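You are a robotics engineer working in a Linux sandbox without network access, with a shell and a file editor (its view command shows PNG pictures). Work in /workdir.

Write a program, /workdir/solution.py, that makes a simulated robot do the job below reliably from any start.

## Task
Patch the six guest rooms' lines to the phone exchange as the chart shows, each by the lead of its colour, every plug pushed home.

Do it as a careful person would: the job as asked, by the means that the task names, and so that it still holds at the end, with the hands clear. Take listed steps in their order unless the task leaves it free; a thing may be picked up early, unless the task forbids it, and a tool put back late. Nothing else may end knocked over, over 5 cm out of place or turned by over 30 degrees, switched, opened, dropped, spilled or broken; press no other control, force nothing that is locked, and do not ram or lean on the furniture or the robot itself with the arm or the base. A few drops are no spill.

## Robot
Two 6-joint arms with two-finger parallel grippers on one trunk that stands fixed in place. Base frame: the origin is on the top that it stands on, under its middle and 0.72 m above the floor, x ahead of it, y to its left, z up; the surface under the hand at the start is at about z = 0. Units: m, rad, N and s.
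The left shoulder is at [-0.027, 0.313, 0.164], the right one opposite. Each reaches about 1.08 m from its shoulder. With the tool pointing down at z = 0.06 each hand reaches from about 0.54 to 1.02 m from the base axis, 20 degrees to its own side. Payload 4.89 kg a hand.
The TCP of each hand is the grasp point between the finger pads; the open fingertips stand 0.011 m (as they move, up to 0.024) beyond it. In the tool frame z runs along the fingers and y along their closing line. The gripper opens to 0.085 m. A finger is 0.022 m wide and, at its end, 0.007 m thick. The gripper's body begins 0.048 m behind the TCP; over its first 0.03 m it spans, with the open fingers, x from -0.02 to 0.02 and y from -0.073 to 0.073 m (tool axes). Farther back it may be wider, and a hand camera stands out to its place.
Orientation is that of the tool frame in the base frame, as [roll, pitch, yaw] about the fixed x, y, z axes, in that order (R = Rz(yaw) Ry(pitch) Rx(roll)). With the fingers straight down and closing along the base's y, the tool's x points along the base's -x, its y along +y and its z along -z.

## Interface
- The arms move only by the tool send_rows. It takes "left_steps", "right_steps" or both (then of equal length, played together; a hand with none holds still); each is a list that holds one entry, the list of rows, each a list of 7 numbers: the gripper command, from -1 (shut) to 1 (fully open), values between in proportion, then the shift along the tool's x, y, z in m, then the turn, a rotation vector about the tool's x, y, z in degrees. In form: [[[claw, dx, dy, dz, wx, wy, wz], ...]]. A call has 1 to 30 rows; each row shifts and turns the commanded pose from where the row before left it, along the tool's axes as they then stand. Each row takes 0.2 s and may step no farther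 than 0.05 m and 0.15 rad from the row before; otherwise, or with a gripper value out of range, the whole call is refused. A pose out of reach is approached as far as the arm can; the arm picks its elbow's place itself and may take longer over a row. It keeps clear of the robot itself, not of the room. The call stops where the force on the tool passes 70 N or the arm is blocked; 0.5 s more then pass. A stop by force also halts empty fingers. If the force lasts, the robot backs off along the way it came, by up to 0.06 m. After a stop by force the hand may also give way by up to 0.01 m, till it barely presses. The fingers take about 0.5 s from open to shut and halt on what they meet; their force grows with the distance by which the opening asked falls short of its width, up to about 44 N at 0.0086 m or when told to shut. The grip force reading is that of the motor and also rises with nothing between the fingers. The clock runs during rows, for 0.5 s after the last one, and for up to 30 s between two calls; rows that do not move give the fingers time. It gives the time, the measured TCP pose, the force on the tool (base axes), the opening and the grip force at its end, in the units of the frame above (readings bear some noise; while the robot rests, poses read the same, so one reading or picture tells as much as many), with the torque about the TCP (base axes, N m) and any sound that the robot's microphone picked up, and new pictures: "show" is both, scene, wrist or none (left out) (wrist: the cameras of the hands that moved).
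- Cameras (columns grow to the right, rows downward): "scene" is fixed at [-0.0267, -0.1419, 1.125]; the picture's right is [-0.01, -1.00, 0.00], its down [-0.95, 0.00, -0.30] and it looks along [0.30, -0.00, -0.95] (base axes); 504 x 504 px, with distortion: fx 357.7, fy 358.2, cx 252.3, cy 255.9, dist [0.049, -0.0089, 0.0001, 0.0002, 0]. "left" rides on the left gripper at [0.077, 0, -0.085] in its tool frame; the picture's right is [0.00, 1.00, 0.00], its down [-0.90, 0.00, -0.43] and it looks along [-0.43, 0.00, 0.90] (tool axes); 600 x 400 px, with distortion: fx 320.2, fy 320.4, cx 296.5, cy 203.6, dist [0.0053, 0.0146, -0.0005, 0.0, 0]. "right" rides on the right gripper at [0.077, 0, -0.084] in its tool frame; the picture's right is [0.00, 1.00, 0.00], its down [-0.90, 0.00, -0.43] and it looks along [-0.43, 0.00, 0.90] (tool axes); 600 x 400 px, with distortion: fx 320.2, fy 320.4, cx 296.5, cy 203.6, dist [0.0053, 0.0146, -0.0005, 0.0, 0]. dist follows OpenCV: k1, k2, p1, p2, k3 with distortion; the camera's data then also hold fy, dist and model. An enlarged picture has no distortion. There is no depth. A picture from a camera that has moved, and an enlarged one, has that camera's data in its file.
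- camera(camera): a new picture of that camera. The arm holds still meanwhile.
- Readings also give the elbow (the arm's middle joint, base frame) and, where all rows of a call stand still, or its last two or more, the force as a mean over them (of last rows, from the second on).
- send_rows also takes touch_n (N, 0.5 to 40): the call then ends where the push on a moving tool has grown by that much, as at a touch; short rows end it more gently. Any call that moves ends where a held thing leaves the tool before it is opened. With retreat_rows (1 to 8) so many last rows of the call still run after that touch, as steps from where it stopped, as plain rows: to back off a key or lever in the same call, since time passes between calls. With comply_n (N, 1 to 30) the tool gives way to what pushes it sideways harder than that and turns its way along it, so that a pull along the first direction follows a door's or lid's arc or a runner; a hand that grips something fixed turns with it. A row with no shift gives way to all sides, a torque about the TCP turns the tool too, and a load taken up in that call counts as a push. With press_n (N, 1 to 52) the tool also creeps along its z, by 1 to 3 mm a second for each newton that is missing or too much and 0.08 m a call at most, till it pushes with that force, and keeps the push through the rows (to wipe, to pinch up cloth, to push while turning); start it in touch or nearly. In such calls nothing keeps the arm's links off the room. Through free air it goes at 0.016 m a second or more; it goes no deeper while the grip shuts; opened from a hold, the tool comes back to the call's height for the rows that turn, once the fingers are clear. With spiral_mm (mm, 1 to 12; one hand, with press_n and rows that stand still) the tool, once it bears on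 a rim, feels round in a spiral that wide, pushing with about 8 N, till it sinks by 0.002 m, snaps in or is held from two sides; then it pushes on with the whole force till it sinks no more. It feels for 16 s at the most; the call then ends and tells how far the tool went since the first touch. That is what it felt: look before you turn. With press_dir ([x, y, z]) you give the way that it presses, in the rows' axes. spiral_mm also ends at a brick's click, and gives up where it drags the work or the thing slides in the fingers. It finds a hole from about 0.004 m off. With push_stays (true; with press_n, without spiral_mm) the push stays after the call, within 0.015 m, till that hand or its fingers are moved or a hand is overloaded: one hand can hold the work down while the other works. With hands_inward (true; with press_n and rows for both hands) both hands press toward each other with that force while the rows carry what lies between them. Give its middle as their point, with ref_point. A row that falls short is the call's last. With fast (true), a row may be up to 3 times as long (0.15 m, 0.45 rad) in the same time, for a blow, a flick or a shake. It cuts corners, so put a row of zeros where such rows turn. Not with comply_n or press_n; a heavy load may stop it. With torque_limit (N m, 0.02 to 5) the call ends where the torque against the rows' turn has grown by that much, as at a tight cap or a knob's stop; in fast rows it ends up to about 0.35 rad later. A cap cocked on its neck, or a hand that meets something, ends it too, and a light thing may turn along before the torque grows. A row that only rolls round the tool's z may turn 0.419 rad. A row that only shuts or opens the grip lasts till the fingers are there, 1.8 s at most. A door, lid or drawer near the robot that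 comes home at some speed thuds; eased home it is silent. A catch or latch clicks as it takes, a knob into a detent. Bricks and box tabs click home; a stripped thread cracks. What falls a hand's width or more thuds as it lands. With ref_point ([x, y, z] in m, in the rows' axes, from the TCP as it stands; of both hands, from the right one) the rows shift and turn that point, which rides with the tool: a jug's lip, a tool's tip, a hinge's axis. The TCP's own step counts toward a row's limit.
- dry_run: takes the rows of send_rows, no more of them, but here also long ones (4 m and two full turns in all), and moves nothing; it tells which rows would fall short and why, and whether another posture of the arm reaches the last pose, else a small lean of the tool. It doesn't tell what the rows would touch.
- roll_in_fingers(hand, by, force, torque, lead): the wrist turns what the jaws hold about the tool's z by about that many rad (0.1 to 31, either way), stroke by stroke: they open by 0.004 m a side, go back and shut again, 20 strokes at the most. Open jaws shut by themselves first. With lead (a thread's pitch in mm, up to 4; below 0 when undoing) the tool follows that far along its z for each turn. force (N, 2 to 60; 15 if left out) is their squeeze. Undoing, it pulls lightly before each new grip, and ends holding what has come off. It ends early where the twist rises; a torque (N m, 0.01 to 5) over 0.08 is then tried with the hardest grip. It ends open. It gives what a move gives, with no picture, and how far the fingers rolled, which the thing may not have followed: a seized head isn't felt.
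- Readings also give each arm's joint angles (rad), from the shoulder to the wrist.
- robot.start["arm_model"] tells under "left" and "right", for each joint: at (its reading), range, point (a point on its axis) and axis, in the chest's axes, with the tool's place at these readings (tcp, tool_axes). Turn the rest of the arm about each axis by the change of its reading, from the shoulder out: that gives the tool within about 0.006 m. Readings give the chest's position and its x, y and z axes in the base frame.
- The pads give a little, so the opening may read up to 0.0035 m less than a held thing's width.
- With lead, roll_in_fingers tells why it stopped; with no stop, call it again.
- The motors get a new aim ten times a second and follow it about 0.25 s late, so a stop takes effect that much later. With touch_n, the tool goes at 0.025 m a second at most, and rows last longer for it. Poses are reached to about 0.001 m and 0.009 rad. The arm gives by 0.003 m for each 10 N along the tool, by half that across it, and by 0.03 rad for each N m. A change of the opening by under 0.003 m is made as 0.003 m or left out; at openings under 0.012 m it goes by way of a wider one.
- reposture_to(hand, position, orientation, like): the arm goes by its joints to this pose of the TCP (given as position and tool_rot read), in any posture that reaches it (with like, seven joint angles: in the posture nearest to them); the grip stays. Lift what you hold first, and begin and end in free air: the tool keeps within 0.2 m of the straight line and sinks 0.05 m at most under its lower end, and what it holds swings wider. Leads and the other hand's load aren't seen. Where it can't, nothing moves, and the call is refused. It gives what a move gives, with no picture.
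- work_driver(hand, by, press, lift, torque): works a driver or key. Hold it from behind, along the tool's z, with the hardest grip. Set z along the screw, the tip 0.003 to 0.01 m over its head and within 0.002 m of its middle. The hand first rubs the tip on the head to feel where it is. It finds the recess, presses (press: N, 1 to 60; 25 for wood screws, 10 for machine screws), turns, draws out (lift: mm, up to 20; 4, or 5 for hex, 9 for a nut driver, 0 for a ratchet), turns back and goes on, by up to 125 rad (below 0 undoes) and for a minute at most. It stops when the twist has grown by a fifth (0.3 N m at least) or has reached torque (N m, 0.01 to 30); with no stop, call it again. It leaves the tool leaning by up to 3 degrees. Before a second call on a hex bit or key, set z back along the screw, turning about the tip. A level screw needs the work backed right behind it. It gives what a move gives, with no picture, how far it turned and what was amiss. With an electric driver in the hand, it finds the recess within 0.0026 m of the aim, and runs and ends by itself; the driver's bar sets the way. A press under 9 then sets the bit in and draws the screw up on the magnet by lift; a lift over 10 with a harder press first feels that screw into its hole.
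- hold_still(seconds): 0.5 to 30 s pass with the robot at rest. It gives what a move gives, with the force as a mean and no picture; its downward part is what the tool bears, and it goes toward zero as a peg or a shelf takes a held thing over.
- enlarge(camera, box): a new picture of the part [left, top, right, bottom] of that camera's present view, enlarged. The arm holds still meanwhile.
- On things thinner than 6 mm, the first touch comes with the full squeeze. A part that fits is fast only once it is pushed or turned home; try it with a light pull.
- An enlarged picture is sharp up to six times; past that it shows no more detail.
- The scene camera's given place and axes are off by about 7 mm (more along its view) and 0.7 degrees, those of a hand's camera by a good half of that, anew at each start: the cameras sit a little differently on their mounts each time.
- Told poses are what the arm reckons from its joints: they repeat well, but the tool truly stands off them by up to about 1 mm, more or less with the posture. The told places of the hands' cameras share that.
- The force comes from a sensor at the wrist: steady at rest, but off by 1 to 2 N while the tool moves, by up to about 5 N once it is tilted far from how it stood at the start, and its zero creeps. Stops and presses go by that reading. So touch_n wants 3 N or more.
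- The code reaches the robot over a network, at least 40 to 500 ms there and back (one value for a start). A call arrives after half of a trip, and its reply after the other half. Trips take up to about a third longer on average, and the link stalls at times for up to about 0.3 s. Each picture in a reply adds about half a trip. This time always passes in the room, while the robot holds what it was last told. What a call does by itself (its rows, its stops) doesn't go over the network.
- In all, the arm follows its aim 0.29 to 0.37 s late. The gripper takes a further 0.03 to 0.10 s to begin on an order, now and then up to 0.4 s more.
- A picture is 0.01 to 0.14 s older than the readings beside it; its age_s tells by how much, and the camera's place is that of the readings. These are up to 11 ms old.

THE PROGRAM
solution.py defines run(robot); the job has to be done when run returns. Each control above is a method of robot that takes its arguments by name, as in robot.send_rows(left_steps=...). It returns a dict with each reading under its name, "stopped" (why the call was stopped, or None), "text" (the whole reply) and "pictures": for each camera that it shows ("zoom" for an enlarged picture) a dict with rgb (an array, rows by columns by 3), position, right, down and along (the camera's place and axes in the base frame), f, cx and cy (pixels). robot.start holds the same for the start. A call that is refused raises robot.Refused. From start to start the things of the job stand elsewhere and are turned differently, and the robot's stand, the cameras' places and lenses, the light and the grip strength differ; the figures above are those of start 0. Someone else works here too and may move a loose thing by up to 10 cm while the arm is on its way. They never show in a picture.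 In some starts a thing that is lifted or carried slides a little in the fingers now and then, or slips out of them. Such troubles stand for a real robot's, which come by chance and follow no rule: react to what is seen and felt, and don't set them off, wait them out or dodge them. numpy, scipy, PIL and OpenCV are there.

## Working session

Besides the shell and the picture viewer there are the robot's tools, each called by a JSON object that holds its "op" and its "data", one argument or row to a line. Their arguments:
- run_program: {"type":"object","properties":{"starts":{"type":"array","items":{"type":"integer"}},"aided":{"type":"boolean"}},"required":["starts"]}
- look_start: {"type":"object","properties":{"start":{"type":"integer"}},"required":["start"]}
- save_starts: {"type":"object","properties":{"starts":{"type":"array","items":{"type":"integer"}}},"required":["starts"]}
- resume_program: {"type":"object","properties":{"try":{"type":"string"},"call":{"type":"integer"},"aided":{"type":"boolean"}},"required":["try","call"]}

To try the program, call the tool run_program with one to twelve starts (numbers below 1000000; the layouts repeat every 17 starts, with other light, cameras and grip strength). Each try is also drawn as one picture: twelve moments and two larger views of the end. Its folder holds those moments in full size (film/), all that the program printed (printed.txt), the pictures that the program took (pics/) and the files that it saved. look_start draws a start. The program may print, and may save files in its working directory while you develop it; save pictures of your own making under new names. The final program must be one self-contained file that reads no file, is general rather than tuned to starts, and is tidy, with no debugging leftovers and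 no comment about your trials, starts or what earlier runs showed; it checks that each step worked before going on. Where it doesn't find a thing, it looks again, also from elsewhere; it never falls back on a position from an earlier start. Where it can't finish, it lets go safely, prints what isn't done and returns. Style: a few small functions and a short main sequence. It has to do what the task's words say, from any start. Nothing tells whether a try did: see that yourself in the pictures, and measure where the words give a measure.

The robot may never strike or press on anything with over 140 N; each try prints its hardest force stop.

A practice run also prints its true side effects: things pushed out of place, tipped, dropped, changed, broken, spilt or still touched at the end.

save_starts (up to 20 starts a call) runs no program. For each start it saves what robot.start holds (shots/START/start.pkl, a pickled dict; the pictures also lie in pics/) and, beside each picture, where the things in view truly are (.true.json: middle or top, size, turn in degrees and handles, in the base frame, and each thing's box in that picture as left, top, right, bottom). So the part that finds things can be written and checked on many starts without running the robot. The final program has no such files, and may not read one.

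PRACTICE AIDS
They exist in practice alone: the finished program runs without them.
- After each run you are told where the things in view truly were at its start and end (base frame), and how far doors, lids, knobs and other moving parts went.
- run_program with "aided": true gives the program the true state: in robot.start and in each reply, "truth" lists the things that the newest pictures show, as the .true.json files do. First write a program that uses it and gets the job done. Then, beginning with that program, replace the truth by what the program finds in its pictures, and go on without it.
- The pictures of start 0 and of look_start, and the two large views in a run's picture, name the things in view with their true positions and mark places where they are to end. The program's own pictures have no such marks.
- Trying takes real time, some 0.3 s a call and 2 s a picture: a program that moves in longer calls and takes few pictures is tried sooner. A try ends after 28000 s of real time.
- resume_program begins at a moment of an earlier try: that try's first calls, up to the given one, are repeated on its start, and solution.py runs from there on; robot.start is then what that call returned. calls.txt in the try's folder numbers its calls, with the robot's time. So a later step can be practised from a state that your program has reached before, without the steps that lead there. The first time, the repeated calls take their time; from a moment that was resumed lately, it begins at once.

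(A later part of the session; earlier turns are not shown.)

View /workdir/v/charts.png

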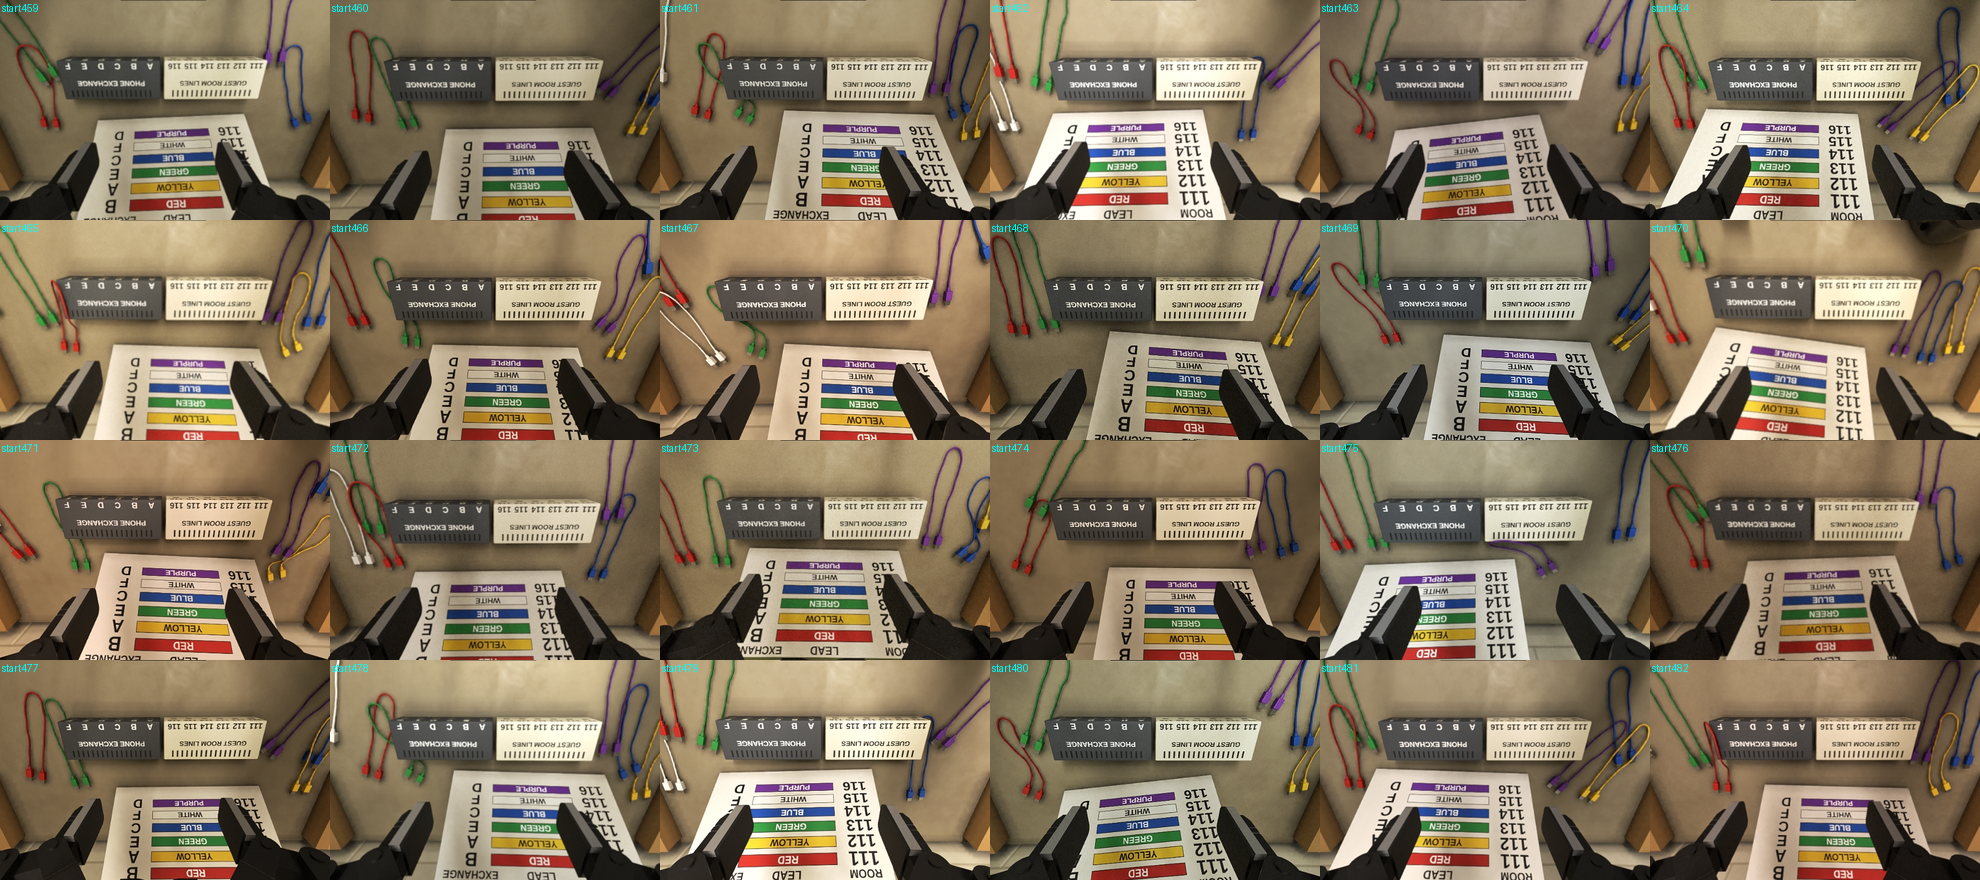

